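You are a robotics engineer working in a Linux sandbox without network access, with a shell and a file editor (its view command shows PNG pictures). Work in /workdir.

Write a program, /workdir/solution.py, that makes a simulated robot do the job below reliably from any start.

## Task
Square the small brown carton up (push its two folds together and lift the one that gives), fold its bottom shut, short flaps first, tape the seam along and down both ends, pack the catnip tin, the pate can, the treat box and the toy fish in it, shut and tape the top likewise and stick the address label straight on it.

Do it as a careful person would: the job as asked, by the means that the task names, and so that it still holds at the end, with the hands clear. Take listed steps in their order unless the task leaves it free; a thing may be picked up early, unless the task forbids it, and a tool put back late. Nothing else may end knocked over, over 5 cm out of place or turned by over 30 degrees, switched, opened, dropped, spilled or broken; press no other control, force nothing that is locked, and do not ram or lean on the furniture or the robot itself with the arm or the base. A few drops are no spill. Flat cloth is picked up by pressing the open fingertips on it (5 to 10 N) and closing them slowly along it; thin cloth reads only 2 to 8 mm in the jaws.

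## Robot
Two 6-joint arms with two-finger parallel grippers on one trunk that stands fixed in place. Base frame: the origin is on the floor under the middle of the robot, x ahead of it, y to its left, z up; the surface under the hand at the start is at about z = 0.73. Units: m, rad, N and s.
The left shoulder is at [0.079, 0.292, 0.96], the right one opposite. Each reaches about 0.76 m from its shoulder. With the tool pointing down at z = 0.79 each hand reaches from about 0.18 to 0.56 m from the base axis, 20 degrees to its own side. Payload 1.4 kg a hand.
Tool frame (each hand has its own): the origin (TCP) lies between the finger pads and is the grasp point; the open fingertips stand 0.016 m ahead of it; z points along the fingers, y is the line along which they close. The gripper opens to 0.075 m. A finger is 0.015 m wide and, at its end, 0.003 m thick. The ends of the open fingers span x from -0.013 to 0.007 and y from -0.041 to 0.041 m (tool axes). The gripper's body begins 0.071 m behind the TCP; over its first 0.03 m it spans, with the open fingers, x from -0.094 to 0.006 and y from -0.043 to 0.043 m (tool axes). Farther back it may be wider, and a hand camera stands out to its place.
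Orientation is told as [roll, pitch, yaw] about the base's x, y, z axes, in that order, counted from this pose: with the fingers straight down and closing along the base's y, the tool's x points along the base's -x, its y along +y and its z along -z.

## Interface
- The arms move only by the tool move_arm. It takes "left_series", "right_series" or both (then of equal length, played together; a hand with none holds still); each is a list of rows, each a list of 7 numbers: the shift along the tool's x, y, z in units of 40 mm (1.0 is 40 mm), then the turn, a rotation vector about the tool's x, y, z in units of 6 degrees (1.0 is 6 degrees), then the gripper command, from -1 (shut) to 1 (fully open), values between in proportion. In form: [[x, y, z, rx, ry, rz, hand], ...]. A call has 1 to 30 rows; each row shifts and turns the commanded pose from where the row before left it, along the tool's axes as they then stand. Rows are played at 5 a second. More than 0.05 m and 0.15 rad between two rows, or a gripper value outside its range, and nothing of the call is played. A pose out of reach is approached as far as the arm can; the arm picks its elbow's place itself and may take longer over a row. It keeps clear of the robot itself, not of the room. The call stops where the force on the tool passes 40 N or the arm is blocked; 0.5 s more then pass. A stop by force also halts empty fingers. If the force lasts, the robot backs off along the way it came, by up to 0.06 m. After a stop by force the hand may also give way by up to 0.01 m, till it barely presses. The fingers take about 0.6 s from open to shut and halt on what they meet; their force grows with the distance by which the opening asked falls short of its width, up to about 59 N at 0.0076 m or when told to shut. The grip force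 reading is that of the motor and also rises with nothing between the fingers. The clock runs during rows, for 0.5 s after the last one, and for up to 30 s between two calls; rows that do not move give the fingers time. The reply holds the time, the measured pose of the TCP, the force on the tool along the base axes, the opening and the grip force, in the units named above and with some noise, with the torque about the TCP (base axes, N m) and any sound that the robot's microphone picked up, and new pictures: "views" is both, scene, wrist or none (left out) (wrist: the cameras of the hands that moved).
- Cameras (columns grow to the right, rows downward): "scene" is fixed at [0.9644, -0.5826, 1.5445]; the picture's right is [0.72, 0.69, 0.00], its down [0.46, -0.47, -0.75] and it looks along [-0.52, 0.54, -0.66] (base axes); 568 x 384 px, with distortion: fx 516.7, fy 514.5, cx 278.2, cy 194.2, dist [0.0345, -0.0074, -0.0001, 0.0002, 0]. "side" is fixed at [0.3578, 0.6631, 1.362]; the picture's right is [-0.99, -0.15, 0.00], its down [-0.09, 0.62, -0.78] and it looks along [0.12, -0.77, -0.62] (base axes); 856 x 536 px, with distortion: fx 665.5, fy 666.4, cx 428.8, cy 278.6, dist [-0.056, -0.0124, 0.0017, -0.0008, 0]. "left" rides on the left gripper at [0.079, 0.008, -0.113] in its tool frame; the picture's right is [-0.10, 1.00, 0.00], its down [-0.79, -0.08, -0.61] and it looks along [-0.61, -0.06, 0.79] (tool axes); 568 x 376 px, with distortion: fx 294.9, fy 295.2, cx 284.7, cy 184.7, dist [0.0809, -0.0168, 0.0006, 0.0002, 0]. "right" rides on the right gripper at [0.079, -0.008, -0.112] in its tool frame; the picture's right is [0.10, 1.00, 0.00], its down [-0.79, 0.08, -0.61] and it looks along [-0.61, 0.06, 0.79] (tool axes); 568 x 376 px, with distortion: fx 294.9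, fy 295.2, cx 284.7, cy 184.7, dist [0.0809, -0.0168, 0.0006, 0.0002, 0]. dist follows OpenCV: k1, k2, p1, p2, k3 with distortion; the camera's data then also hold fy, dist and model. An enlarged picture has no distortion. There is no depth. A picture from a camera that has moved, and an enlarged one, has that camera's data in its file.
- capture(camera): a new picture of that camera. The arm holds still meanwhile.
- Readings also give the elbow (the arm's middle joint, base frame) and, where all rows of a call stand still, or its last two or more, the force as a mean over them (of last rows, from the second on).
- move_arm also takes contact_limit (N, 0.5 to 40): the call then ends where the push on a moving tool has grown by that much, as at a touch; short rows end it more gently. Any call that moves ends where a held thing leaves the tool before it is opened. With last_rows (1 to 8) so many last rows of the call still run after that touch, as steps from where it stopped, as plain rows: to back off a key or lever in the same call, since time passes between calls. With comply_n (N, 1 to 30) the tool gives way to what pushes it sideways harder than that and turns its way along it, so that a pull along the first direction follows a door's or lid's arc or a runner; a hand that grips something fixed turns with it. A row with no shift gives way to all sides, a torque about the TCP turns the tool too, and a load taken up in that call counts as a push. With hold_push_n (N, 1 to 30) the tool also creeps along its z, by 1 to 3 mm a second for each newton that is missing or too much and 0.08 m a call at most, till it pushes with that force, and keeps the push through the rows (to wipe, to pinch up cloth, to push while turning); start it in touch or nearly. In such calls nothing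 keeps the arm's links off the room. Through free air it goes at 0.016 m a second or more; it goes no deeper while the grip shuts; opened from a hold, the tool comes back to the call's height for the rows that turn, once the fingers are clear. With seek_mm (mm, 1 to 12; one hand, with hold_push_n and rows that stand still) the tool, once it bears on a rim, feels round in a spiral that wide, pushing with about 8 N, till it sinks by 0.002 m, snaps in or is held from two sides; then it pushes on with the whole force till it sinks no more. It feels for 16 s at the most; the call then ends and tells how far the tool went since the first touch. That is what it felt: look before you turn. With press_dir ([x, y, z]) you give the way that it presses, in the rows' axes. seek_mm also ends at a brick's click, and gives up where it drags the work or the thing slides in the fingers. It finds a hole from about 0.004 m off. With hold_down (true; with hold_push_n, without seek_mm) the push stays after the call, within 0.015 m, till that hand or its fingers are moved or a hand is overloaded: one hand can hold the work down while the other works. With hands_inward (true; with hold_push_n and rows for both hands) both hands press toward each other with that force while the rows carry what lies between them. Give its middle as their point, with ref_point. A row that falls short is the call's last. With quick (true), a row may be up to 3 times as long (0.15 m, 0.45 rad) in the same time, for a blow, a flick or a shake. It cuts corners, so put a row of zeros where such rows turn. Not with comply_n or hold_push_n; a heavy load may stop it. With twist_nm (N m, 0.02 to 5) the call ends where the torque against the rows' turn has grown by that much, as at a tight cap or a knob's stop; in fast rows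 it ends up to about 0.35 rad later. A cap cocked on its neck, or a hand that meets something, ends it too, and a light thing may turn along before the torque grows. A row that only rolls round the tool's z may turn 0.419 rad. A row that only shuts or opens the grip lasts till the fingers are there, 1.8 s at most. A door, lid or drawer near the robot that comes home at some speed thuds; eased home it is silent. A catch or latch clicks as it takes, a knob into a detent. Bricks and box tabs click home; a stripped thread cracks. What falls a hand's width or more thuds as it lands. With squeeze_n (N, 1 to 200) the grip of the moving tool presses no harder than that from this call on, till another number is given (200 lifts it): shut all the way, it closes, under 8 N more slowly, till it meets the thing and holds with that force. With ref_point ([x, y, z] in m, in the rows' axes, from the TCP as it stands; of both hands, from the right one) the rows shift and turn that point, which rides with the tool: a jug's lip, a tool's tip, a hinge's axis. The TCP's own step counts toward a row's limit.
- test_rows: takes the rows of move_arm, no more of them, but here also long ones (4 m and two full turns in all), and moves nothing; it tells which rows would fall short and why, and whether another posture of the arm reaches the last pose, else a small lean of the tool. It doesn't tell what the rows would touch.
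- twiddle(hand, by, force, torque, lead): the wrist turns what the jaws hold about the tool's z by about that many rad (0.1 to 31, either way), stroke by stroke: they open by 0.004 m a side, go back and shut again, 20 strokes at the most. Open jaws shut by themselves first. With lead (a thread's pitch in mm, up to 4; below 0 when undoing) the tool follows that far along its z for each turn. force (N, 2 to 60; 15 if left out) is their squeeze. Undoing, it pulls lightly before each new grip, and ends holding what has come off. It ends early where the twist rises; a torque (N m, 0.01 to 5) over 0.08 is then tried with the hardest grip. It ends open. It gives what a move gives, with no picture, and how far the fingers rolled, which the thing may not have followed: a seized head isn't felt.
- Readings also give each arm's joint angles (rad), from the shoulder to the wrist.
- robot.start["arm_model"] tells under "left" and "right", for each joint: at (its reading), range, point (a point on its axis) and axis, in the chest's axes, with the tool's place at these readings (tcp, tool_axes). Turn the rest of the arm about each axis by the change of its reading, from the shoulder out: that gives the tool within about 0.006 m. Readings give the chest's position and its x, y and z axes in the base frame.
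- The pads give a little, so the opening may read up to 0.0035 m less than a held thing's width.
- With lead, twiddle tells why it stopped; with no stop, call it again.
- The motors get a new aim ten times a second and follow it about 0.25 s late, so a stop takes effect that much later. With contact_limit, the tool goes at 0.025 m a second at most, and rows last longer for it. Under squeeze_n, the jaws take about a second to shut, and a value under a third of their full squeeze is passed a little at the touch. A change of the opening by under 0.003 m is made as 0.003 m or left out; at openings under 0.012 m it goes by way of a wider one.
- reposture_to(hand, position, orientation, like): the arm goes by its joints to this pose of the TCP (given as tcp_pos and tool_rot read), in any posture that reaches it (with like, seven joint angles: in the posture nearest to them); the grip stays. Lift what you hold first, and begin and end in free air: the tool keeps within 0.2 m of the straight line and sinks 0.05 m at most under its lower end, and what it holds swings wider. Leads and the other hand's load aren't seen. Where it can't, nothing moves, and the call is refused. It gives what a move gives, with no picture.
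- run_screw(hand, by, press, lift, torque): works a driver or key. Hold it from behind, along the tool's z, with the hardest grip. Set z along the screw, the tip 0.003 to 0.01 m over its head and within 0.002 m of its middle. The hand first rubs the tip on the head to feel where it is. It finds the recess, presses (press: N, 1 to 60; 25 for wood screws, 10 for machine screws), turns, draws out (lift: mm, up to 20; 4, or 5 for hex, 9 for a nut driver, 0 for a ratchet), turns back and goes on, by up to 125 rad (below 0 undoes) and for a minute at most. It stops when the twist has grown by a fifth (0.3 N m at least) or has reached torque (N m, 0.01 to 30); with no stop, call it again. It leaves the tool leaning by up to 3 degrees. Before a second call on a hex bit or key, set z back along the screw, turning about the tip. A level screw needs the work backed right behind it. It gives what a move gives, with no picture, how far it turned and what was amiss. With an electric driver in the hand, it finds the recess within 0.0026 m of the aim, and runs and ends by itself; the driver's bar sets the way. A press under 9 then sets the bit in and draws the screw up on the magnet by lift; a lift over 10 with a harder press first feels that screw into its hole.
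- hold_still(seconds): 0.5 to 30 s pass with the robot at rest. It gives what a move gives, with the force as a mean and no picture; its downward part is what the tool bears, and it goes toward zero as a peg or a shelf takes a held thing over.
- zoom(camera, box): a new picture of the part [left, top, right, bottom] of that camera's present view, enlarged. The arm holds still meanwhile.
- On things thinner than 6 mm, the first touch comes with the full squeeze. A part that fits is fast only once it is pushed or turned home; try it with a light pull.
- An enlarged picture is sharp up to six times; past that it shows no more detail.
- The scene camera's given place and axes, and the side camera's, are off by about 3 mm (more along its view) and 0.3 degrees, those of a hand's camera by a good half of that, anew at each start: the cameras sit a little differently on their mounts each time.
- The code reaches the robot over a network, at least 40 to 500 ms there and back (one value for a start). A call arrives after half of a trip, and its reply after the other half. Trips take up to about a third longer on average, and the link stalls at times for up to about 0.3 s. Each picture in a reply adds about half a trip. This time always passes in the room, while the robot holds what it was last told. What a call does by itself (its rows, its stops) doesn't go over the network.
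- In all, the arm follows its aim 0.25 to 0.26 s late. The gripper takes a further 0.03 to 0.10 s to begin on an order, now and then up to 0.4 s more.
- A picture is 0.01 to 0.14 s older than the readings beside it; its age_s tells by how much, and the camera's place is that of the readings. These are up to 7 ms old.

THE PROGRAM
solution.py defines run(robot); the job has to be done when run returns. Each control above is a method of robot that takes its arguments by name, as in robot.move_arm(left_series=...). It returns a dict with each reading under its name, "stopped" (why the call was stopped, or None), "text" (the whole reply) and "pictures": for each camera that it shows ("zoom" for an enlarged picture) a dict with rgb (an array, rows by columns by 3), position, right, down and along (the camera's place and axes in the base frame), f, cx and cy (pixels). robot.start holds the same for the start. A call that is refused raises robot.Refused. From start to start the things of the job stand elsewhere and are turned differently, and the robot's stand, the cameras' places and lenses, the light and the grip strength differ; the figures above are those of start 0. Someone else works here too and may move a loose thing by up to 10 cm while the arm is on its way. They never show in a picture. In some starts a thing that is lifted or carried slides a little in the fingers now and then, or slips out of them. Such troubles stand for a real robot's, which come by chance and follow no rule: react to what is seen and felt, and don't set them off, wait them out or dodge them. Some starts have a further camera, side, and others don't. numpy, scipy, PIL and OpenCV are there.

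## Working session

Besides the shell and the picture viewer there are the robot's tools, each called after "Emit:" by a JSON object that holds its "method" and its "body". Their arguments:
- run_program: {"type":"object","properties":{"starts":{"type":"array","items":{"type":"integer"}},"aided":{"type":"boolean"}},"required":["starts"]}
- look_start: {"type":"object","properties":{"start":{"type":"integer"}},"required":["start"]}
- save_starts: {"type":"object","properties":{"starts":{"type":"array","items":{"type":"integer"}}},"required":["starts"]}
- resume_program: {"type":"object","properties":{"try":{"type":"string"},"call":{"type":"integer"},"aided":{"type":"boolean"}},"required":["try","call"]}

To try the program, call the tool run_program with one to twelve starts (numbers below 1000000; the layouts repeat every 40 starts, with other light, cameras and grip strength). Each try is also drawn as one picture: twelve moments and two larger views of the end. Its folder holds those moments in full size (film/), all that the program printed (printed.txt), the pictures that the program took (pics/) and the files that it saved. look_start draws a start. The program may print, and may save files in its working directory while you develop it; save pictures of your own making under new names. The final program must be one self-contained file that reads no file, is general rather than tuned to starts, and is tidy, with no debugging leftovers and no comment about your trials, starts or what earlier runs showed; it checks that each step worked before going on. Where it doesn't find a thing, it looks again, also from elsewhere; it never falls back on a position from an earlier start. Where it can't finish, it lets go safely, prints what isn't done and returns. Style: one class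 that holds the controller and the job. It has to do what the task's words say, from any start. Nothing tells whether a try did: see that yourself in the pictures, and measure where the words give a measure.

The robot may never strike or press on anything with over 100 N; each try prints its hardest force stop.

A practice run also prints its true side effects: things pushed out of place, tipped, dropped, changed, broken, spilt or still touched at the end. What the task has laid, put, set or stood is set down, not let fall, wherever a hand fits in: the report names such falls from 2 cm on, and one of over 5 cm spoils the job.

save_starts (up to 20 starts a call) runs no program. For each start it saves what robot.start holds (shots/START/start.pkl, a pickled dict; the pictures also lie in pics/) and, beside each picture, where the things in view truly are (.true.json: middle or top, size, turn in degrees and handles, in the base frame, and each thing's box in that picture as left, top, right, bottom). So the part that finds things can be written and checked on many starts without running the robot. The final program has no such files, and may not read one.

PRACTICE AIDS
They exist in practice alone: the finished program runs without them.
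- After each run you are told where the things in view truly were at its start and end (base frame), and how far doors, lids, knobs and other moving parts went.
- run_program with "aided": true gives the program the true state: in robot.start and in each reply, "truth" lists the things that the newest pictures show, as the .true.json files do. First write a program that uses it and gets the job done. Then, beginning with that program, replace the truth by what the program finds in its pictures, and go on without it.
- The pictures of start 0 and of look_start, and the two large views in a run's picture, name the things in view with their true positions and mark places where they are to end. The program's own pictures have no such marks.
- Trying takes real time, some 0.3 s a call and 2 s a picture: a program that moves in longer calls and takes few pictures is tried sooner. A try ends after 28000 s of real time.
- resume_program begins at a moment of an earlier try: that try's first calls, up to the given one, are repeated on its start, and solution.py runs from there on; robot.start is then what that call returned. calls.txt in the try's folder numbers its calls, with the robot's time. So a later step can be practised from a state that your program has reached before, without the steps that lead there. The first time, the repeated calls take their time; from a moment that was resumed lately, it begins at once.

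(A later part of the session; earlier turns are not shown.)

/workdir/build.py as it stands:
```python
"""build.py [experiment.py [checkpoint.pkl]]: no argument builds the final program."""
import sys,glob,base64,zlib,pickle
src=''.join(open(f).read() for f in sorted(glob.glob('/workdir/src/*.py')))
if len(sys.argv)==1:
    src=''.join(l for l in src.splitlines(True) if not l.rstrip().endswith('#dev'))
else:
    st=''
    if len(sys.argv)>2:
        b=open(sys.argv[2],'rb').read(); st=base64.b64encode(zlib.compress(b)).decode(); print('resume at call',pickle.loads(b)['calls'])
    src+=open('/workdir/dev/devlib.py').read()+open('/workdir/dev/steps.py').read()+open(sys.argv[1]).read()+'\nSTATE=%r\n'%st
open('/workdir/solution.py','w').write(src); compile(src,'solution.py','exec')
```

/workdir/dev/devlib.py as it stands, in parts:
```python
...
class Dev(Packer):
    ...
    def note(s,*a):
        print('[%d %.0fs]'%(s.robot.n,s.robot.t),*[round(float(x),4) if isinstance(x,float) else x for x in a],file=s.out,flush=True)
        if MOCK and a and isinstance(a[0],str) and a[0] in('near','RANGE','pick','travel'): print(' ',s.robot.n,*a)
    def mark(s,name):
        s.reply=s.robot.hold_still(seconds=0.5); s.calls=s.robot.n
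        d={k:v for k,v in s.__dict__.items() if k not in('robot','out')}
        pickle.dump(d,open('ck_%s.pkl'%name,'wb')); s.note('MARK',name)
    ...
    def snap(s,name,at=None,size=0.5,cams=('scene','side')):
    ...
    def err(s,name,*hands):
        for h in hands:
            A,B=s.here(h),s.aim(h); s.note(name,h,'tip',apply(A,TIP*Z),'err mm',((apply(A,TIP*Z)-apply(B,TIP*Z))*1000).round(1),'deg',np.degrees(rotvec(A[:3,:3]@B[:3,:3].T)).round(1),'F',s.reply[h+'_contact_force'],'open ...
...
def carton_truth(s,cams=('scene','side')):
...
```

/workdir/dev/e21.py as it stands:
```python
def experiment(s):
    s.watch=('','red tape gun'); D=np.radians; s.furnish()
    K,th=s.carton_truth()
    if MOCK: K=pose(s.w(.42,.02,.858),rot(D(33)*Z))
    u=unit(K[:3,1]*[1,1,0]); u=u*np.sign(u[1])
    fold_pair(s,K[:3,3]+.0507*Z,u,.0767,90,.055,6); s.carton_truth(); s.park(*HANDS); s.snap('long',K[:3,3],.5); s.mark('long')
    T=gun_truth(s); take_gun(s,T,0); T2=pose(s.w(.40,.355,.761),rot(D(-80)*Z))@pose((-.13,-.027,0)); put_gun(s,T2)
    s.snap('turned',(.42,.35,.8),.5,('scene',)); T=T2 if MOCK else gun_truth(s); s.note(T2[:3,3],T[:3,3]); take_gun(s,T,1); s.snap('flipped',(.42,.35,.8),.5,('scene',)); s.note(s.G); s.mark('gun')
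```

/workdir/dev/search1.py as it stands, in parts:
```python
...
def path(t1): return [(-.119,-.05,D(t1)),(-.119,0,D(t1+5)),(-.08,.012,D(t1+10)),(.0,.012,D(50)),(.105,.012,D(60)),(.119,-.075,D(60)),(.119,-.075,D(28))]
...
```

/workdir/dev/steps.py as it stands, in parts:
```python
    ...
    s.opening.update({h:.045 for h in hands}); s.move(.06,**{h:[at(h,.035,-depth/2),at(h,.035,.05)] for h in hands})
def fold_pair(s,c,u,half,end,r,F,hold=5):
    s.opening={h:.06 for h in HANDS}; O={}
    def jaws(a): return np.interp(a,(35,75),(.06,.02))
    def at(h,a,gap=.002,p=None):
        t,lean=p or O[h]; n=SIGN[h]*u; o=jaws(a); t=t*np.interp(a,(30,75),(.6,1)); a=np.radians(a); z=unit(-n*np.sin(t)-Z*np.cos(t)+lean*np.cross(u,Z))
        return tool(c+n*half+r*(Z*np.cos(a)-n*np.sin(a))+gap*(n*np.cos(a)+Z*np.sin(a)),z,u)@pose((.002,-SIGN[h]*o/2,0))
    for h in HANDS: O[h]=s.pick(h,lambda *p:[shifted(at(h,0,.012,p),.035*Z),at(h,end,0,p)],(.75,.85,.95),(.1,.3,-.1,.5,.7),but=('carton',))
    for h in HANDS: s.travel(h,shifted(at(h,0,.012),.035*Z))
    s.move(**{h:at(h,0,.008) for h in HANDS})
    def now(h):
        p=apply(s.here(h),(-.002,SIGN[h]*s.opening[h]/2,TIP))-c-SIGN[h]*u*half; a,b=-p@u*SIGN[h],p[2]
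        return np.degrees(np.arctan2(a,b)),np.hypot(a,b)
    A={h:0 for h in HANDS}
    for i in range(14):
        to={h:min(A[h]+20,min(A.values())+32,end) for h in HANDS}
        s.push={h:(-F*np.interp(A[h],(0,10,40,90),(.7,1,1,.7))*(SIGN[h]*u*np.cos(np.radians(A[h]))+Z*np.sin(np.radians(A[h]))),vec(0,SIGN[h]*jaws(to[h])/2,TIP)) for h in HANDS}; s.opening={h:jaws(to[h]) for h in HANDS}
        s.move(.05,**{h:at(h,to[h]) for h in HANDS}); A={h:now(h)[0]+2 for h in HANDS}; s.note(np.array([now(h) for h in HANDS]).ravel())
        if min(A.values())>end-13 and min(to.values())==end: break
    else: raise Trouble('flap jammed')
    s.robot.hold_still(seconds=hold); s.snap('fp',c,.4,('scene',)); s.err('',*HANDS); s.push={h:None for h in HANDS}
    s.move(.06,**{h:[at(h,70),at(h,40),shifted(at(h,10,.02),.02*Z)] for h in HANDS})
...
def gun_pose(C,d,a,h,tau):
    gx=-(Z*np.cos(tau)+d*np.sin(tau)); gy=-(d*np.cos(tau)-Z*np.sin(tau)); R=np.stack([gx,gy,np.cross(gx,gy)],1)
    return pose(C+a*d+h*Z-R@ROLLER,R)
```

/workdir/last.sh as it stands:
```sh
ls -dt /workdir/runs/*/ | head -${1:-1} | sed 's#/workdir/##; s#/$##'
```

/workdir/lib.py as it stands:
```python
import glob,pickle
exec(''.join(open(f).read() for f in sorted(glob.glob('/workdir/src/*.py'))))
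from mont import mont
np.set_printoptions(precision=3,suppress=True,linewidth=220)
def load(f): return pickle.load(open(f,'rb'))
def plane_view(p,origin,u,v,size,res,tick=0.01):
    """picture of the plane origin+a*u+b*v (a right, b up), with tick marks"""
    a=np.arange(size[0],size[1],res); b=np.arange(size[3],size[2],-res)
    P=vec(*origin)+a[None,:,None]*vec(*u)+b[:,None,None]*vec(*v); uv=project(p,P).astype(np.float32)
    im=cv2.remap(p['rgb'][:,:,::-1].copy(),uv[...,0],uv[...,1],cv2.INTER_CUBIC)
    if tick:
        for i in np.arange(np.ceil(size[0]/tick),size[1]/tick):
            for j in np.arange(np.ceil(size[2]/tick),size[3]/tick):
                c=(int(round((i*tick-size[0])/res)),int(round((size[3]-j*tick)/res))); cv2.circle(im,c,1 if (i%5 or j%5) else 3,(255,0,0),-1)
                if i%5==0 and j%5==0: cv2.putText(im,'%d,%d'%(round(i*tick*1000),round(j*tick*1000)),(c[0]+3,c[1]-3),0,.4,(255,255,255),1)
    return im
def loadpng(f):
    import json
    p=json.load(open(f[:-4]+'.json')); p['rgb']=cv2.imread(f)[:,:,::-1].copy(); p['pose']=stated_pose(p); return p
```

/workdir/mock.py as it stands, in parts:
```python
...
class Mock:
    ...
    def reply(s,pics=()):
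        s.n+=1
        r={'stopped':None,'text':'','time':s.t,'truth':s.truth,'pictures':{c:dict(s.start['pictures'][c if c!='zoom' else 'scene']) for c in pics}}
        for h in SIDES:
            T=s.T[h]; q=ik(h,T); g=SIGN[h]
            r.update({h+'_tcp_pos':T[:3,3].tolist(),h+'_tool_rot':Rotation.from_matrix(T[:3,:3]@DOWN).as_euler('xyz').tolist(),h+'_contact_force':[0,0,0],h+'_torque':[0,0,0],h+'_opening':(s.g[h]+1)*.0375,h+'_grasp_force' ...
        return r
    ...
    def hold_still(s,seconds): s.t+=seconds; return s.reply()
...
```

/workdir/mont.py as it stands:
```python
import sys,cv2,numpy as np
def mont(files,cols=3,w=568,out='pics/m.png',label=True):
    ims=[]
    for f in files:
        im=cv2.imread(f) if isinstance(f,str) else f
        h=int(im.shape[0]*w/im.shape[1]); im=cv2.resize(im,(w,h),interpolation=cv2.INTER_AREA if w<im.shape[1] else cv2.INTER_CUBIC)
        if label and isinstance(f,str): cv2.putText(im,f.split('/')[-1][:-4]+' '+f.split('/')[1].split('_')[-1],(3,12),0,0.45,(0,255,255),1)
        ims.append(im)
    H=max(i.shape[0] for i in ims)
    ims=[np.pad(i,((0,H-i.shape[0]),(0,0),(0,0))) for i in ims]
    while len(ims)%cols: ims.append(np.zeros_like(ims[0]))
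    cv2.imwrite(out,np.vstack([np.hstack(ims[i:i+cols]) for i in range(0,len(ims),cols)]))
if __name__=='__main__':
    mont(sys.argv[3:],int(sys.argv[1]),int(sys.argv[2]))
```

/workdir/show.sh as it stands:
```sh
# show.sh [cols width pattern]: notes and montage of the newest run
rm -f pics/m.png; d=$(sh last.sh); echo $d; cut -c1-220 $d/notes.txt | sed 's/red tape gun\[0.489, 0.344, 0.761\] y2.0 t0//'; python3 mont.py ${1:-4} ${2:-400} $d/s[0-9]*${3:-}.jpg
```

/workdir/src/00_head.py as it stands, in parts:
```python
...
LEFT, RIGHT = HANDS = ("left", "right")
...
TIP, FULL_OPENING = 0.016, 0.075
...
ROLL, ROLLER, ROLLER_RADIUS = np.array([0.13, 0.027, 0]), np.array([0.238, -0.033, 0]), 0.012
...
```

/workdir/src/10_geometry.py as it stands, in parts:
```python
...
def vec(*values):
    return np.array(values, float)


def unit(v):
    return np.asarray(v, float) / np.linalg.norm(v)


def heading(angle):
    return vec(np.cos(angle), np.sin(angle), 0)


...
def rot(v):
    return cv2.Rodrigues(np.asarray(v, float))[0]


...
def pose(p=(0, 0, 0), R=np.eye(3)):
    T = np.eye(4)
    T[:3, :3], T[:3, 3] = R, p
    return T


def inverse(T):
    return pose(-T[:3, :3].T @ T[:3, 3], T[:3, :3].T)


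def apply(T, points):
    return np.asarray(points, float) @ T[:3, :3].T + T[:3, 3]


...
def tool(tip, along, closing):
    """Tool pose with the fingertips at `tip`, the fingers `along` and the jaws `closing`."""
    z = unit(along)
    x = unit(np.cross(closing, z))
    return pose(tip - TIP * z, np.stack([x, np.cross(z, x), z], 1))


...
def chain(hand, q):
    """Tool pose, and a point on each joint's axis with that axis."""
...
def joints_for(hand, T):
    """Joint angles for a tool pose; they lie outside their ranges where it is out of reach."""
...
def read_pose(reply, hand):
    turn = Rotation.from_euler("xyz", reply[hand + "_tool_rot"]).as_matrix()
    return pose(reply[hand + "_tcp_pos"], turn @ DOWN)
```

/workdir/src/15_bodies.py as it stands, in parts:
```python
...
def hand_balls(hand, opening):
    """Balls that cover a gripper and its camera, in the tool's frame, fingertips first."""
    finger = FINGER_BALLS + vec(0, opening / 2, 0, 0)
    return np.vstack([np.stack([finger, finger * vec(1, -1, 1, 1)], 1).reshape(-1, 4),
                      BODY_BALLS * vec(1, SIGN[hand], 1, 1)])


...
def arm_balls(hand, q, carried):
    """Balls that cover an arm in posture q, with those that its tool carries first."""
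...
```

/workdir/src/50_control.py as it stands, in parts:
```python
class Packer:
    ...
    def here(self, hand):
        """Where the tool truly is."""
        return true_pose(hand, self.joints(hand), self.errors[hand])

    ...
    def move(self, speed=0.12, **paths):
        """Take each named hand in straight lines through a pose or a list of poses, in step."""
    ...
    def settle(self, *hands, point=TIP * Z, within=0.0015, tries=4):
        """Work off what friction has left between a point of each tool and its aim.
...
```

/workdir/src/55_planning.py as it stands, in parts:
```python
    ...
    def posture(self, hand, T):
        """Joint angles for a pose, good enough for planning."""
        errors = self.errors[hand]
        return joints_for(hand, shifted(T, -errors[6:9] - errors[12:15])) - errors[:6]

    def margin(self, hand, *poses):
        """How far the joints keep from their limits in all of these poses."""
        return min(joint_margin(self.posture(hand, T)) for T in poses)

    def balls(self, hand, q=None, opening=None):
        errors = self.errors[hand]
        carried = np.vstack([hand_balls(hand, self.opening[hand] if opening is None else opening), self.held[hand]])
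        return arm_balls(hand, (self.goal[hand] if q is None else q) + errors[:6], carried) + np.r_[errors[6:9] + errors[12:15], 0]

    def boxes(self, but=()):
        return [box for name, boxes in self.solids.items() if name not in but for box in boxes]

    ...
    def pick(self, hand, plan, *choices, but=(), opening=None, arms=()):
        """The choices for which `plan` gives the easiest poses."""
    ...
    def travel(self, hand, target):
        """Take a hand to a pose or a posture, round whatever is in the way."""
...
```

Emit:
{"method": "resume_program", "body": {"try": "042_start0", "call": 283, "aided": true}}

```text
start 0: the program ran to its end; ended at 562 s after 21 calls; force stops 0; side effects: kitten carton back bottom is still touched; kitten carton front bottom is still touched; picture: runs/043_start0/film.png
truly, at the start (base frame, m): small brown carton middle [0.46, 0.14, 0.734], turned -90.0 degrees; catnip tin middle [0.368, -0.196, 0.75], turned 91.0 degrees; small brown carton inside top [0.415, 0.14, 0.81], turned -90.0 degrees; pate can middle [0.418, -0.288, 0.747], turned -147.0 degrees; treat box middle [0.448, -0.195, 0.748], turned -87.0 degrees; toy fish middle [0.657, -0.101, 0.743], turned -46.0 degrees; address label middle [0.59, -0.24, 0.807], turned -90.0 degrees; small brown carton left bottom flap middle [0.375, 0.17, 0.74], turned to 0.0 degrees (shut 90.0, open 0.0); small brown carton front bottom flap middle [0.371, 0.14, 0.734], turned to 0.0 degrees (shut 90.0, open 0.0); small brown carton left wall middle [0.46, 0.17, 0.74], turned to 2.0 degrees (shut 90.0, open 0.0); small brown carton back bottom flap middle [0.371, -0.01, 0.743], turned to 0.0 degrees (shut 90.0, open 0.0); small brown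 carton left top flap middle [0.545, 0.17, 0.74], turned to 0.0 degrees (shut 90.0, open 0.0); small brown carton front top flap middle [0.549, 0.14, 0.734], turned to 0.0 degrees (shut 90.0, open 0.0); small brown carton back wall middle [0.46, -0.01, 0.743], turned to 178.0 degrees (shut 90.0, open 0.0); small brown carton right bottom flap middle [0.375, -0.04, 0.736], turned to -0.0 degrees (shut 90.0, open 0.0); red tape gun middle [0.489, 0.344, 0.761], turned 2.0 degrees
truly, at the end (base frame, m): small brown carton middle [0.372, 0.102, 0.858], turned -148.0 degrees; catnip tin middle [0.327, -0.403, 0.748], turned 91.0 degrees; small brown carton inside top [0.413, 0.036, 0.903], turned -148.0 degrees; pate can middle [0.32, -0.488, 0.745], turned -148.0 degrees; treat box middle [0.423, -0.421, 0.746], turned -87.0 degrees; toy fish middle [0.657, -0.101, 0.743], turned -46.0 degrees; address label middle [0.59, -0.24, 0.807], turned -90.0 degrees; small brown carton back bottom flap middle [0.43, -0.001, 0.92], turned to 73.0 degrees (shut 90.0, open 0.0); small brown carton front bottom flap middle [0.392, 0.069, 0.909], turned to 90.5 degrees (shut 90.0, open 0.0); small brown carton right bottom flap middle [0.353, -0.002, 0.901], turned to 95.6 degrees (shut 90.0, open 0.0); small brown carton left bottom flap middle [0.468, 0.072, 0.902], turned to 94.1 degrees (shut 90.0, open 0.0); small brown carton back wall middle [0.449, -0.032, 0.858], turned to 92.1 degrees (shut 90.0, open 0.0); small brown carton right wall middle [0.32, -0.021, 0.858], turned to 87.9 degrees (shut 90.0, open 0.0); small brown carton left wall middle [0.501, 0.091, 0.858], turned to 87.9 degrees (shut 90.0, open 0.0); small brown carton front top flap middle [0.374, 0.098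, 0.77], turned to 6.1 degrees (shut 90.0, open 0.0); small brown carton back top flap middle [0.448, -0.031, 0.77], turned to 1.2 degrees (shut 90.0, open 0.0)
truly, parts that move: small brown carton left bottom flap turns from 90 (shut) to 0 (open) degrees: 0 at the start, 0 to 94.5 on the way, 94.1 at the end; small brown carton front bottom flap turns from 90 (shut) to 0 (open) degrees: 0 at the start, -1.8 to 90.5 on the way, 90.5 at the end; small brown carton left wall turns from 90 (shut) to 0 (open) degrees: 2 at the start, 2 to 87.9 on the way, 87.9 at the end; small brown carton back bottom flap turns from 90 (shut) to 0 (open) degrees: 0 at the start, -1.8 to 73 on the way, 73 at the end; small brown carton left top flap turns from 90 (shut) to 0 (open) degrees: 0 at the start, 0 to 0.1 on the way, 0.1 at the end; small brown carton front top flap turns from 90 (shut) to 0 (open) degrees: 0 at the start, 0 to 10.6 on the way, 6.1 at the end; small brown carton back wall turns from 90 (shut) to 0 (open) degrees: 178 at the start, 92.1 to 178 on the way, 92.1 at the end; small brown carton right bottom flap turns from 90 (shut) to 0 (open) degrees: -0 at the start, -0 to 159.6 on the way, 95.6 at the end
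```

```bash
cd /workdir && sh show.sh 3 520
```

```text
runs/043_start0
[285 0s] pick left 1 [0.75, 0.1]
[285 0s] pick right 1 [0.75, 0.5]
[289 550s] [15.761  0.056 10.015  0.053]
[290 550s] [31.394  0.057 18.546  0.053]
[291 552s] [48.887  0.057 30.453  0.057]
[292 553s] [63.678  0.053 46.014  0.064]
[293 554s] [81.746  0.051 53.464  0.07 ]
[294 555s] [86.2    0.055 67.944  0.073]
[295 557s] [87.796  0.055 71.093  0.07 ]
[296 558s] [87.786  0.055 71.064  0.07 ]
[297 558s] [87.786  0.055 71.119  0.07 ]
[298 559s] [87.786  0.055 71.078  0.07 ]
[299 560s] [87.786  0.055 71.078  0.07 ]
[300 561s] [87.786  0.055 71.064  0.07 ]
[301 562s] [87.786  0.055 71.064  0.07 ]
[302 562s] [87.786  0.055 71.064  0.07 ]
[302 562s] FAIL line 894, in fold_pair < line 915, in experiment < line 777, in run <run_path>.Trouble: flap jammed
[302 562s] end left tip [0.402 0.03  0.917] err mm [0.6 0.8 0.1] deg [0.  1.  0.3] F [-2.2, 2.0, 7.0] open 0.0178
[302 562s] end right tip [0.409 0.013 0.936] err mm [-6.9  8.4 21.3] deg [4.  1.9 1.4] F [-0.3, -3.5, 12.8] open 0.0194
[304 562s] SNAP end [0.372, 0.102, 0.858] y-148.0 t90 bb=73 bt=1 bw=92 fb=90 ft=6 lb=94 lw=88 rb=96 rt=0 rw=88
```

View /workdir/pics/m.png

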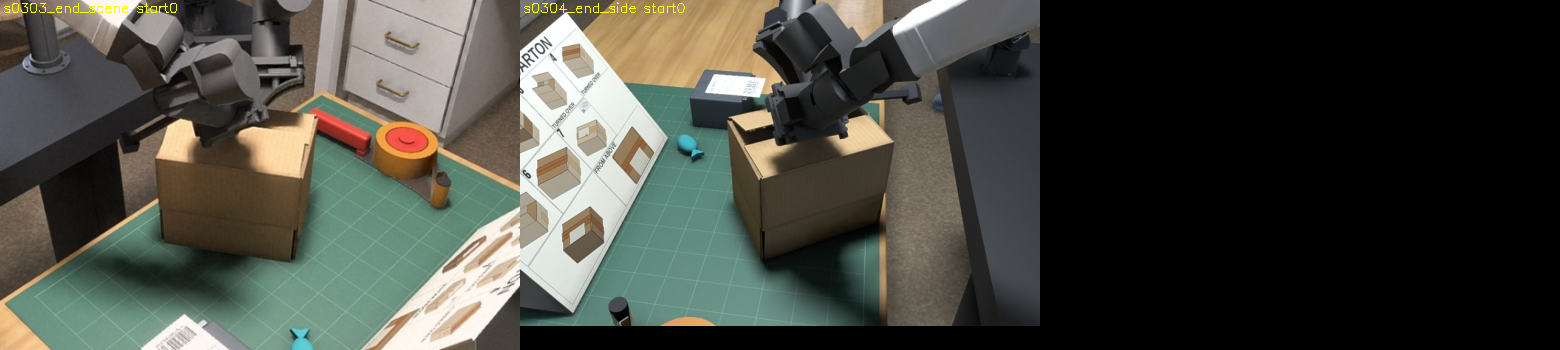

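```bash
cd /workdir && python3 - <<'E'
s=open('dev/steps.py').read()
s=s.replace("t=t*np.interp(a,(30,75),(.6,1)); a=np.radians(a);","t=t*np.interp(a,(30,75),(.6,1)); r=np.interp(a,(20,70),(r0,.042)); a=np.radians(a);").replace("def fold_pair(s,c,u,half,end,r,F,hold=5):","def fold_pair(s,c,u,half,end,r0,F,hold=5):")
open('dev/steps.py','w').write(s)
E
python3 build.py dev/e21.py runs/042_start0/ck_turned.pkl && python3 mock.py
```

```text
resume at call 283
  285 pick left 1 [0.75, 0.1]
  285 pick right 1 [0.75, 0.5]
  289 near {'arms': 3}
mock ok 40 calls 60 s
```

Emit:
{"method": "resume_program", "body": {"try": "042_start0", "call": 283, "aided": true}}

```text
start 0: the program ran to its end; ended at 608 s after 49 calls; force stops 0; side effects: craft tape gun is still touched; picture: runs/044_start0/film.png
truly, at the start (base frame, m): small brown carton middle [0.46, 0.14, 0.734], turned -90.0 degrees; catnip tin middle [0.368, -0.196, 0.75], turned 91.0 degrees; small brown carton inside top [0.415, 0.14, 0.81], turned -90.0 degrees; pate can middle [0.418, -0.288, 0.747], turned -147.0 degrees; treat box middle [0.448, -0.195, 0.748], turned -87.0 degrees; toy fish middle [0.657, -0.101, 0.743], turned -46.0 degrees; address label middle [0.59, -0.24, 0.807], turned -90.0 degrees; small brown carton left bottom flap middle [0.375, 0.17, 0.74], turned to 0.0 degrees (shut 90.0, open 0.0); small brown carton front bottom flap middle [0.371, 0.14, 0.734], turned to 0.0 degrees (shut 90.0, open 0.0); small brown carton left wall middle [0.46, 0.17, 0.74], turned to 2.0 degrees (shut 90.0, open 0.0); small brown carton back bottom flap middle [0.371, -0.01, 0.743], turned to 0.0 degrees (shut 90.0, open 0.0); small brown carton left top flap middle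 [0.545, 0.17, 0.74], turned to 0.0 degrees (shut 90.0, open 0.0); small brown carton front top flap middle [0.549, 0.14, 0.734], turned to 0.0 degrees (shut 90.0, open 0.0); small brown carton back wall middle [0.46, -0.01, 0.743], turned to 178.0 degrees (shut 90.0, open 0.0); small brown carton right bottom flap middle [0.375, -0.04, 0.736], turned to -0.0 degrees (shut 90.0, open 0.0); red tape gun middle [0.489, 0.344, 0.761], turned 2.0 degrees
truly, at the end (base frame, m): small brown carton middle [0.381, 0.095, 0.858], turned -148.0 degrees; catnip tin middle [0.327, -0.403, 0.748], turned 91.0 degrees; pate can middle [0.32, -0.488, 0.745], turned -148.0 degrees; treat box middle [0.423, -0.421, 0.746], turned -87.0 degrees; toy fish middle [0.657, -0.101, 0.743], turned -46.0 degrees; address label middle [0.59, -0.24, 0.807], turned -90.0 degrees; red tape gun middle [0.381, 0.388, 0.79], turned -78.0 degrees; small brown carton front top flap middle [0.382, 0.094, 0.77], turned to 1.3 degrees (shut 90.0, open 0.0); small brown carton left top flap middle [0.51, 0.083, 0.774], turned to 0.1 degrees (shut 90.0, open 0.0); small brown carton left wall middle [0.51, 0.083, 0.858], turned to 87.4 degrees (shut 90.0, open 0.0); small brown carton front bottom flap middle [0.396, 0.07, 0.935], turned to 48.1 degrees (shut 90.0, open 0.0); small brown carton left bottom flap middle [0.476, 0.065, 0.903], turned to 94.1 degrees (shut 90.0, open 0.0)
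truly, parts that move: small brown carton left bottom flap turns from 90 (shut) to 0 (open) degrees: 0 at the start, 0 to 94.1 on the way, 94.1 at the end; small brown carton front bottom flap turns from 90 (shut) to 0 (open) degrees: 0 at the start, -0.9 to 83.6 on the way, 48.1 at the end; small brown carton left wall turns from 90 (shut) to 0 (open) degrees: 2 at the start, 2 to 87.6 on the way, 87.4 at the end; small brown carton back bottom flap turns from 90 (shut) to 0 (open) degrees: 0 at the start, -1.7 to 86.4 on the way, 49.1 at the end; small brown carton left top flap turns from 90 (shut) to 0 (open) degrees: 0 at the start, 0 to 0.1 on the way, 0.1 at the end; small brown carton front top flap turns from 90 (shut) to 0 (open) degrees: 0 at the start, 0 to 8.7 on the way, 1.3 at the end; small brown carton back wall turns from 90 (shut) to 0 (open) degrees: 178 at the start, 92.4 to 178 on the way, 92.6 at the end; small brown carton right bottom flap turns from 90 (shut) to 0 (open) degrees: -0 at the start, -0 to 95.7 on the way, 95.6 at the end
```

```bash
cd /workdir && sh show.sh 3 520
```

```text
runs/044_start0
[285 0s] pick left 1 [0.75, 0.1]
[285 0s] pick right 1 [0.75, 0.5]
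[289 549s] [15.64   0.055  9.415  0.054]
[290 550s] [31.861  0.055 18.423  0.054]
[291 552s] [48.187  0.054 29.525  0.057]
[292 553s] [58.003  0.05  41.999  0.062]
[293 554s] [67.272  0.051 56.793  0.063]
[294 555s] [78.187  0.052 69.343  0.06 ]
[295 556s] [78.238  0.053 75.769  0.058]
[297 562s] SNAP fp [0.376, 0.099, 0.858] y-148.0 t90 bb=86 bt=0 bw=93 fb=84 ft=7 lb=94 lw=87 rb=96 rw=87
[297 562s]  left tip [0.401 0.033 0.926] err mm [ 6.4 -7.2  9.1] deg [-1.8 -1.  -0.2] F [0.8, -1.5, 5.4] open 0.0216
[297 562s]  right tip [0.415 0.005 0.927] err mm [-7.7 11.3 12.7] deg [3.2 1.5 1.9] F [-0.1, 0.9, 6.9] open 0.0197
[304 573s] SNAP long  [0.381, 0.095, 0.858] y-148.0 t90 fb=48 lb=94 lw=87
[305 574s] MARK long
[319 591s] SNAP turned red tape gun[0.383, 0.39, 0.761] y-79.0 t0 [0.381, 0.095, 0.858] y-148.0 t90 fb=48 ft=1 lb=94 lt=0 lw=87
[320 591s] [0.345 0.474 0.761] [0.342 0.474 0.761]
[331 607s] SNAP flipped red tape gun[0.382, 0.388, 0.79] y-78.0 t0 [0.381, 0.095, 0.858] y-148.0 t90 fb=48 ft=1 lb=94 lt=0 lw=87
[331 607s] [[ 1.     0.    -0.002  0.042]
 [ 0.    -1.    -0.     0.   ]
 [-0.002  0.    -1.    -0.009]
 [ 0.     0.     0.     1.   ]]
[332 608s] MARK gun
```

View /workdir/pics/m.png

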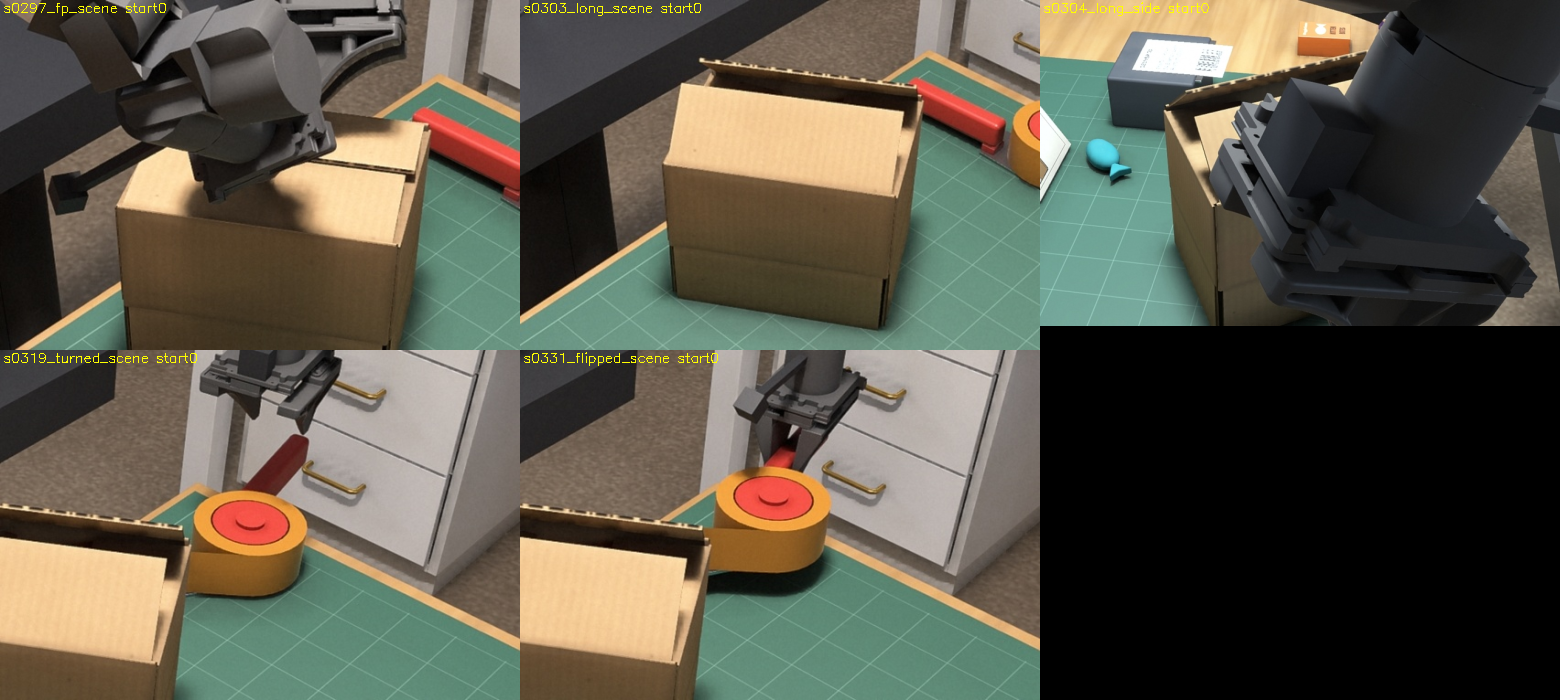

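```bash
cd /workdir && cat dev/search3.py && cat >> dev/steps.py <<'E'
def hold_pose(C,d,a,b,hd,tilt,cl,z=0):
    w=np.cross(Z,d); psi=np.arctan2(d[1],d[0]); al=heading(psi+hd)*np.sin(tilt)-Z*np.cos(tilt); y=heading(psi+cl)
    return tool(C+a*d+b*w+z*Z,al-y*(al@y),y)
E
cat > dev/e22.py <<'E'
def experiment(s):
    s.watch=('','red tape gun'); D=np.radians
    K,th=s.carton_truth()
    if MOCK: K=pose(s.w(.421,.03,.858),rot(D(32)*Z))
    d=unit(K[:3,0]*[1,1,0]); d*=np.sign(d[0]); C=K[:3,3]+.0525*Z; s.note(C,d)
    def g(a,h,tau=0): return gun_pose(C,d,a,h,D(tau))@s.G
    E=.1085+.012
    P=[g(-E-.02,-.05),g(-E,-.05),g(-E,.012),g(0,.012),g(E,.012),g(E,.012,55),g(E,-.06,55),g(E+.02,-.08,30)]
    s.note('pick',[round(s.margin(LEFT,T),2) for T in P])
    arms=[s.balls(LEFT,s.posture(LEFT,T)) for T in P[:3]+[g(-.02,.012)]]
    p=s.pick(RIGHT,lambda a,hd,t,cl:[hold_pose(C,d,a,0,D(hd),D(t),D(hd+cl),z) for z in (.07,0)],(.06,.07,.08),(0,15,30,45,-15,-30),(25,35,45,55),(90,-90),but=('carton',),opening=.075,arms=arms)
    def H(z): return hold_pose(C,d,p[0],0,D(p[1]),D(p[2]),D(p[1]+p[3]),z)
    s.travel(LEFT,g(-E-.03,.08))
    s.opening[RIGHT]=.075; s.travel(RIGHT,H(.07)); s.move(right=H(.045)); s.push[RIGHT]=(-14*Z,TIP*Z); s.move(.04,right=H(0)); s.robot.hold_still(seconds=3); s.err('hold',RIGHT); s.snap('hold',C,.5)
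    s.move(left=P[0]); s.settle(LEFT,point=apply(inverse(s.G),ROLLER)); s.err('pre',LEFT); s.snap('pre',C-.1*d,.4); s.snap('pre',cams=HANDS); s.tp=(C,d,p); s.mark('pre')
E
python3 build.py dev/e22.py runs/044_start0/ck_gun.pkl && python3 mock.py
```

```text
import sys; sys.path.insert(0,'/workdir')
from dev.search1 import *
def dense(P): 
    P=np.array(P); return np.vstack([np.linspace(a,b,2,endpoint=False) for a,b in zip(P,P[1:])]+[P[-1:]])
P=dense([(-.119,-.05,0),(-.119,0,D(5)),(-.08,.012,D(10)),(.0,.012,D(50)),(.105,.012,D(60)),(.119,-.075,D(60)),(.119,-.075,D(28))])
def gunboxes(T): return [(T@pose((.005,0,0)),vec(.065,.011,.015)),(T@pose((.13,.027,0)),vec(.052,.052,.029)),(T@pose((.22,-.02,0)),vec(.03,.025,.029))]
def best_hold(C,psi,LA,GB,both):
    d=heading(psi); e=np.cross(d,Z); best=(-9,)
    for s in ((.0,.04,.07) if both else (-.04,0,.04)):
        for sk in ((45,70,90,110,135,225,250,270,290,315) if both else (0,180)):
            y=heading(psi+D(sk))
            for t in (-50,-35,-20,0,20,35,50):
                T=tool(C+s*d+(0 if both else .06)*e,rot(y*D(t))@-Z,y)
                m=min(joint_margin(joints_for(RIGHT,shifted(T,z*Z))) for z in (0,.05 if both else .02))
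                if m/5<best[0]: continue
                B=arm_balls(RIGHT,T,.06); g=min(min(gap_between(B,a) for a in LA),gap_to_boxes(B,GB))
                best=max(best,(round(min(m/5,g),3),s,sk,t))
    return best
for top in (.91,.835):
 for c in ((.35,0),(.42,.0),(.35,.12),(.42,.12),(.48,.05)):
  for psi in (30,45,60,75,90):
    o=[]
    for g in (0,20):
        G=pose((.03,0,0),rot(-D(g)*Y)@DOWN@rot(np.pi*Z)); C=vec(*c,top); GP=[gun_pose(C,D(psi),*p) for p in P]
        m=min(joint_margin(joints_for(LEFT,T@G)) for T in GP)
        if m<.05: continue
        LA=[arm_balls(LEFT,T@G,.022) for T in GP]
        a=best_hold(C,D(psi),LA[:5:2],sum((gunboxes(T) for T in GP[:5:2]),[]),True); b=best_hold(C,D(psi),LA[4:9],sum((gunboxes(T) for T in GP[4:]),[]),False)
        if min(a[0],b[0])>.005: o.append((g,round(m,2),a,b))
    if o: print(top,c,psi,str(o).replace('np.float64',''))
resume at call 332
  334 pick [np.float64(0.53), np.float64(0.52), np.float64(0.72), np.float64(0.77), np.float64(0.83), np.float64(0.51), np.float64(0.51), np.float64(0.58)]
  334 pick right 0.4 [0.08, 45, 45, 90]
  335 near {'arms': 6}
  336 near {'arms': 6}
  337 near {'arms': 2}
mock ok 15 calls 21 s
```

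```bash
cd /workdir && sed -i 's/g(-.02,.012)\]\]/g(-.05,.012)]]/; s/(.06,.07,.08),(0,15,30,45,-15,-30)/(.06,.07),(0,15,30,-15,-30)/' dev/e22.py && python3 build.py dev/e22.py runs/044_start0/ck_gun.pkl && python3 mock.py; cat > dev/draw.py <<'E'
def draw(s,name,confs):
    """top and side ortho views of balls/boxes (mock only)"""
    ims=[]
    for q in confs:
        row=[]
        for ax in ((1,0),(1,2),(0,2)):
            im=np.full((420,460,3),255,np.uint8); S=500
            def px(p):
                a=-p[1]+.42 if ax[0]==1 else p[0]+.02; b=.8-p[0] if ax[1]==0 else 1.5-p[2]; return int(a*S),int(b*S)
            for T,h in s.boxes():
                c=apply(T,np.array(list(itertools.product((-1,1),repeat=3)))*h)
                for i in range(8):
                    for k in (1,2,4):
                        if i&k: cv2.line(im,px(c[i]),px(c[i^k]),(0,120,0),1)
            for h,col in zip(HANDS,((255,0,0),(0,0,255))):
                for b in s.balls(h,s.posture(h,q[h]) if h in q else None): cv2.circle(im,px(b),int(b[3]*S),col,1)
            row.append(im)
        ims.append(np.hstack(row))
    cv2.imwrite('/workdir/pics/%s.png'%name,np.vstack(ims))
E
sed -i "s#+open('/workdir/dev/steps.py').read()#+open('/workdir/dev/draw.py').read()+open('/workdir/dev/steps.py').read()#" build.py
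sed -i "s/^    s.travel(LEFT,g(-E-.03,.08))/    if MOCK: draw(s,'m',[{LEFT:g(-.05,.012),RIGHT:H(0)},{LEFT:P[6],RIGHT:H(0)}])\n&/" dev/e22.py; python3 build.py dev/e22.py runs/044_start0/ck_gun.pkl && python3 mock.py >/dev/null
```

```text
resume at call 332
  334 pick [np.float64(0.53), np.float64(0.52), np.float64(0.72), np.float64(0.77), np.float64(0.83), np.float64(0.51), np.float64(0.51), np.float64(0.58)]
  334 pick right 0.04 [0.07, 30, 55, 90]
  336 near {'arms': 5}
  337 near {'arms': -5}
  341 near {'arms': 1}
mock ok 15 calls 21 s
resume at call 332
```

View /workdir/pics/m.png

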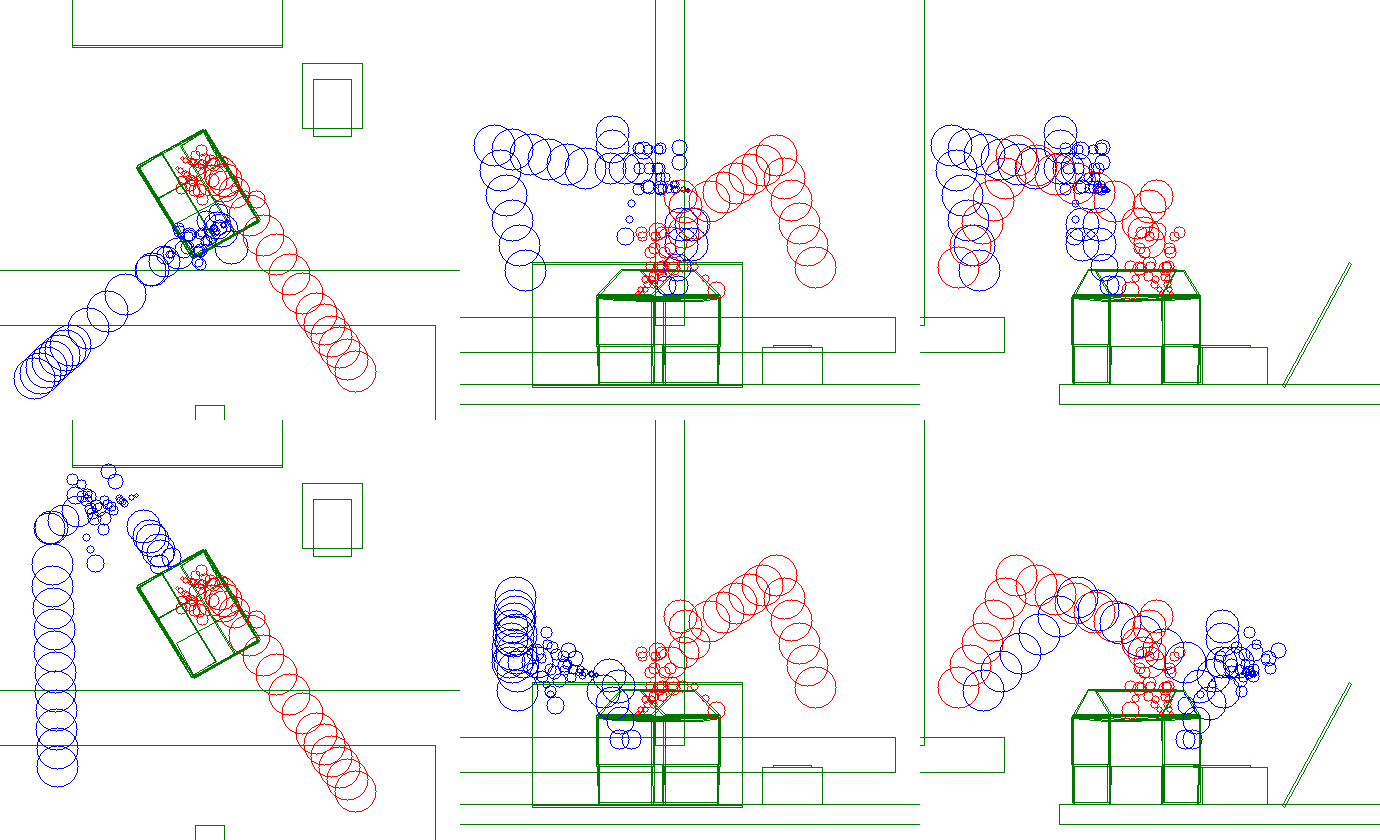

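```bash
cd /workdir && sed -i 's/(.06,.07),(0,15,30,-15,-30)/(.06,.067),(35,45)/; /if MOCK: draw/d' dev/e22.py && cat >> dev/e22.py <<'E'
    R=apply(inverse(s.G),ROLLER)
    def go(name,pts,f,v=.03,cams=('scene',)):
        s.push[LEFT]=(f,R); s.move(v,left=[g(*q) for q in pts]); r=apply(s.here(LEFT),R)-C; F=np.array(s.reply['left_contact_force']); w=np.cross(Z,d)
        s.note(name,'roller a,b,h',(1000*vec(r@d,r@w,r[2])).round(1),'F',vec(F@d,F@w,F[2]).round(1)); s.snap(name,C+pts[-1][0]*d,.4,cams)
    go('touch',[(-E,-.05)],4*d,cams=('scene','left')); go('up1',[(-E,-.025)],4*d,cams=('left',)); go('up2',[(-E,-.004)],4*d,cams=('left',))
    go('edge',[(-E+.004,.008),(-E+.014,.012)],3*d-4*Z,cams=('left',)); go('top1',[(-.08,.012)],2*d-5*Z,cams=('left',)); go('top2',[(-.05,.012)],2*d-5*Z,cams=('scene','side','left')); s.mark('top2')
E
python3 build.py dev/e22.py runs/044_start0/ck_gun.pkl && python3 mock.py
```

```text
resume at call 332
  334 pick [np.float64(0.53), np.float64(0.52), np.float64(0.72), np.float64(0.77), np.float64(0.83), np.float64(0.51), np.float64(0.51), np.float64(0.58)]
  334 pick right 0.93 [0.067, 45, 55, 90]
mock ok 32 calls 31 s
```

Emit:
{"method": "resume_program", "body": {"try": "044_start0", "call": 332, "aided": true}}

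```text
start 0: the program ran to its end; ended at 631 s after 14 calls; force stops 0; side effects: kitten carton back bottom is still touched; kitten carton front bottom is still touched; craft tape gun is still touched; picture: runs/045_start0/film.png
truly, at the start (base frame, m): small brown carton middle [0.46, 0.14, 0.734], turned -90.0 degrees; catnip tin middle [0.368, -0.196, 0.75], turned 91.0 degrees; small brown carton inside top [0.415, 0.14, 0.81], turned -90.0 degrees; pate can middle [0.418, -0.288, 0.747], turned -147.0 degrees; treat box middle [0.448, -0.195, 0.748], turned -87.0 degrees; toy fish middle [0.657, -0.101, 0.743], turned -46.0 degrees; address label middle [0.59, -0.24, 0.807], turned -90.0 degrees; small brown carton left bottom flap middle [0.375, 0.17, 0.74], turned to 0.0 degrees (shut 90.0, open 0.0); small brown carton front bottom flap middle [0.371, 0.14, 0.734], turned to 0.0 degrees (shut 90.0, open 0.0); small brown carton left wall middle [0.46, 0.17, 0.74], turned to 2.0 degrees (shut 90.0, open 0.0); small brown carton back bottom flap middle [0.371, -0.01, 0.743], turned to 0.0 degrees (shut 90.0, open 0.0); small brown carton left top flap middle [0.545, 0.17, 0.74], turned to 0.0 degrees (shut 90.0, open 0.0); small brown carton front top flap middle [0.549, 0.14, 0.734], turned to 0.0 degrees (shut 90.0, open 0.0); small brown carton back wall middle [0.46, -0.01, 0.743], turned to 178.0 degrees (shut 90.0, open 0.0); small brown carton right bottom flap middle [0.375, -0.04, 0.736], turned to -0.0 degrees (shut 90.0, open 0.0); red tape gun middle [0.489, 0.344, 0.761], turned 2.0 degrees
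truly, at the end (base frame, m): small brown carton middle [0.382, 0.093, 0.858], turned -148.0 degrees; catnip tin middle [0.327, -0.403, 0.748], turned 91.0 degrees; small brown carton inside top [0.422, 0.027, 0.903], turned -148.0 degrees; pate can middle [0.32, -0.488, 0.745], turned -148.0 degrees; treat box middle [0.423, -0.421, 0.746], turned -87.0 degrees; toy fish middle [0.657, -0.101, 0.743], turned -46.0 degrees; address label middle [0.59, -0.24, 0.807], turned -90.0 degrees; small brown carton left bottom flap middle [0.477, 0.063, 0.902], turned to 94.1 degrees (shut 90.0, open 0.0); small brown carton back bottom flap middle [0.437, -0.009, 0.909], turned to 90.4 degrees (shut 90.0, open 0.0); small brown carton front bottom flap middle [0.402, 0.06, 0.909], turned to 90.4 degrees (shut 90.0, open 0.0); red tape gun middle [0.259, -0.077, 1.077], turned -90.0 degrees; small brown carton left wall middle [0.51, 0.081, 0.858], turned to 87.4 degrees (shut 90.0, open 0.0); small brown carton back wall middle [0.456, -0.042, 0.858], turned to 92.6 degrees (shut 90.0, open 0.0); small brown carton right bottom flap middle [0.361, -0.012, 0.901], turned to 95.6 degrees (shut 90.0, open 0.0); small brown carton left top flap middle [0.51, 0.081, 0.774], turned to 0.1 degrees (shut 90.0, open 0.0); small brown carton back top flap middle [0.455, -0.04, 0.77], turned to 2.8 degrees (shut 90.0, open 0.0)
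truly, parts that move: small brown carton left bottom flap turns from 90 (shut) to 0 (open) degrees: 0 at the start, 0 to 94.1 on the way, 94.1 at the end; small brown carton front bottom flap turns from 90 (shut) to 0 (open) degrees: 0 at the start, -0.9 to 90.4 on the way, 90.4 at the end; small brown carton left wall turns from 90 (shut) to 0 (open) degrees: 2 at the start, 2 to 87.6 on the way, 87.4 at the end; small brown carton back bottom flap turns from 90 (shut) to 0 (open) degrees: 0 at the start, -1.7 to 90.4 on the way, 90.4 at the end; small brown carton left top flap turns from 90 (shut) to 0 (open) degrees: 0 at the start, 0 to 0.1 on the way, 0.1 at the end; small brown carton front top flap turns from 90 (shut) to 0 (open) degrees: 0 at the start, 0 to 8.7 on the way, 1.3 at the end; small brown carton back wall turns from 90 (shut) to 0 (open) degrees: 178 at the start, 92.4 to 178 on the way, 92.6 at the end; small brown carton right bottom flap turns from 90 (shut) to 0 (open) degrees: -0 at the start, -0 to 95.7 on the way, 95.6 at the end
```

```bash
cd /workdir && sh show.sh 4 440
```

```text
runs/045_start0
[334 0s] [0.412 0.023 0.911] [0.855 0.519 0.   ]
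[334 0s] pick [np.float64(0.53), np.float64(0.52), np.float64(0.72), np.float64(0.77), np.float64(0.82), np.float64(0.5), np.float64(0.5), np.float64(0.58)]
[334 0s] pick right 0.93 [0.067, 45, 55, 90]
[340 629s] hold right tip [0.473 0.06  0.917] err mm [3.5 1.8 5.9] deg [ 1.  -0.9 -0.2] F [0.7, -0.6, 16.4] open 0.0749
[342 629s] SNAP hold red tape gun[0.252, -0.085, 1.137] y-90.0 t92 [0.382, 0.093, 0.858] y-148.0 t90 bb=90 bt=3 bw=93 fb=90 lb=94 lt=0 lw=87 rb=96
[343 630s] TEXT left hand out of reach, approached as far as the arm can: row 4 (row 4: the arm would meet the other arm; short by 0.021 m and 0.0 rad)
[343 630s] FAIL line 494, in send < line 770, in send < line 517, in move < line 946, in experiment < line 777, in run <run_path>.Trouble: a move did not finish: out of reach
[343 630s] end left tip [ 0.282 -0.09   1.125] err mm [0. 0. 0.] deg [0. 0. 0.] F [0.2, -0.9, -1.5] open 0.0218
[343 630s] end right tip [0.474 0.06  0.917] err mm [4.1 2.5 6.2] deg [ 1.2 -1.1 -0.3] F [-0.4, -0.1, 15.9] open 0.0749
[345 630s] SNAP end red tape gun[0.259, -0.077, 1.077] y-91.0 t92 [0.382, 0.093, 0.858] y-148.0 t90 bb=90 bt=3 bw=93 fb=90 lb=94 lt=0 lw=87 rb=96
```

View /workdir/pics/m.png

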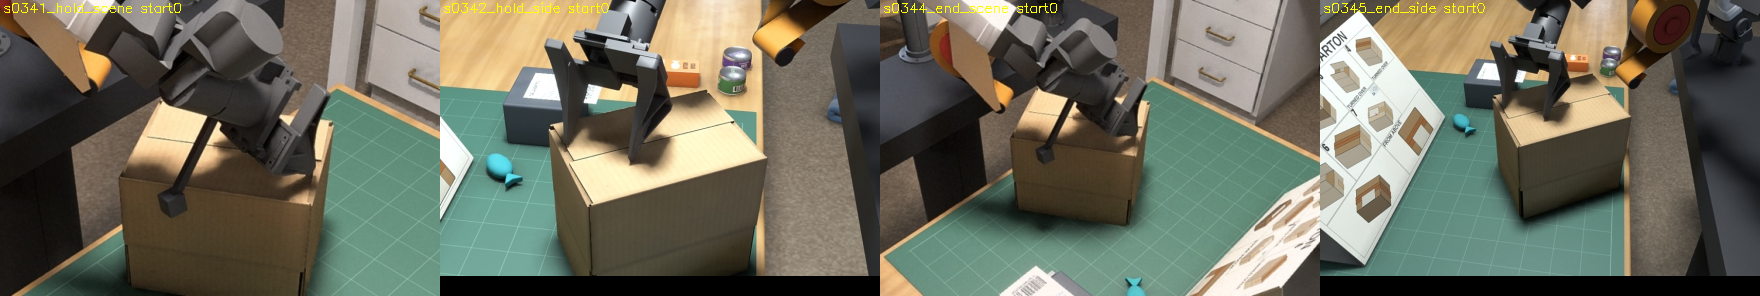

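```bash
cd /workdir && cat > /tmp/a.py <<'E'
import sys; sys.path.insert(0,'/workdir')
from lib import *
for run in ('045','044','043','042','036'):
    L=load('/workdir/runs/%s_start0/log.pkl'%run)
    best=None
    for e in L:
        A={h:arm_balls(h,joints_for(h,read_pose(e['r'],h)),hand_balls(h,e['r'][h+'_opening'])) for h in HANDS}
        D=cdist(A[LEFT][:,:3],A[RIGHT][:,:3])-A[LEFT][:,3:]-A[RIGHT][:,3]
        i,j=np.unravel_index(D.argmin(),D.shape)
        t=(D.min(),e['n'],i,j,D[32:].min(),D[:,32:].min(),D[18:,18:].min(),D[26:29].min(),D[:,26:29].min())
        if best is None or t<best: best=t
        if 'reach' in e['r']['text']: print('REFUSED',np.round(t,3), [read_pose(e['r'],h)[:3,3] for h in HANDS],[chain(h,joints_for(h,read_pose(e['r'],h)))[1][2:5] for h in HANDS])
    print(run,np.round(best,3))
E
python3 /tmp/a.py
```

```text
REFUSED [  0.035 343.      1.     37.      0.204   0.035   0.114   0.131   0.179] [array([ 0.26 , -0.075,  1.164]), array([0.478, 0.045, 0.914])] [array([[0.031, 0.362, 1.209],
       [0.137, 0.134, 1.181],
       [0.168, 0.068, 1.19 ]]), array([[ 0.208, -0.212,  1.176],
       [ 0.414, -0.088,  1.101],
       [ 0.458, -0.062,  1.047]])]
045 [  0.035 343.      1.     37.      0.204   0.035   0.114   0.131   0.179]
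044 [ -0.001 290.      3.      6.      0.082   0.1     0.045   0.06    0.054]
043 [ -0.002 292.      1.      0.      0.09    0.134   0.057   0.08    0.08 ]
042 [ -0.    289.      3.      6.      0.081   0.098   0.043   0.059   0.052]
036 [  0.006 206.      1.      2.      0.085   0.068   0.035   0.063   0.055]
```

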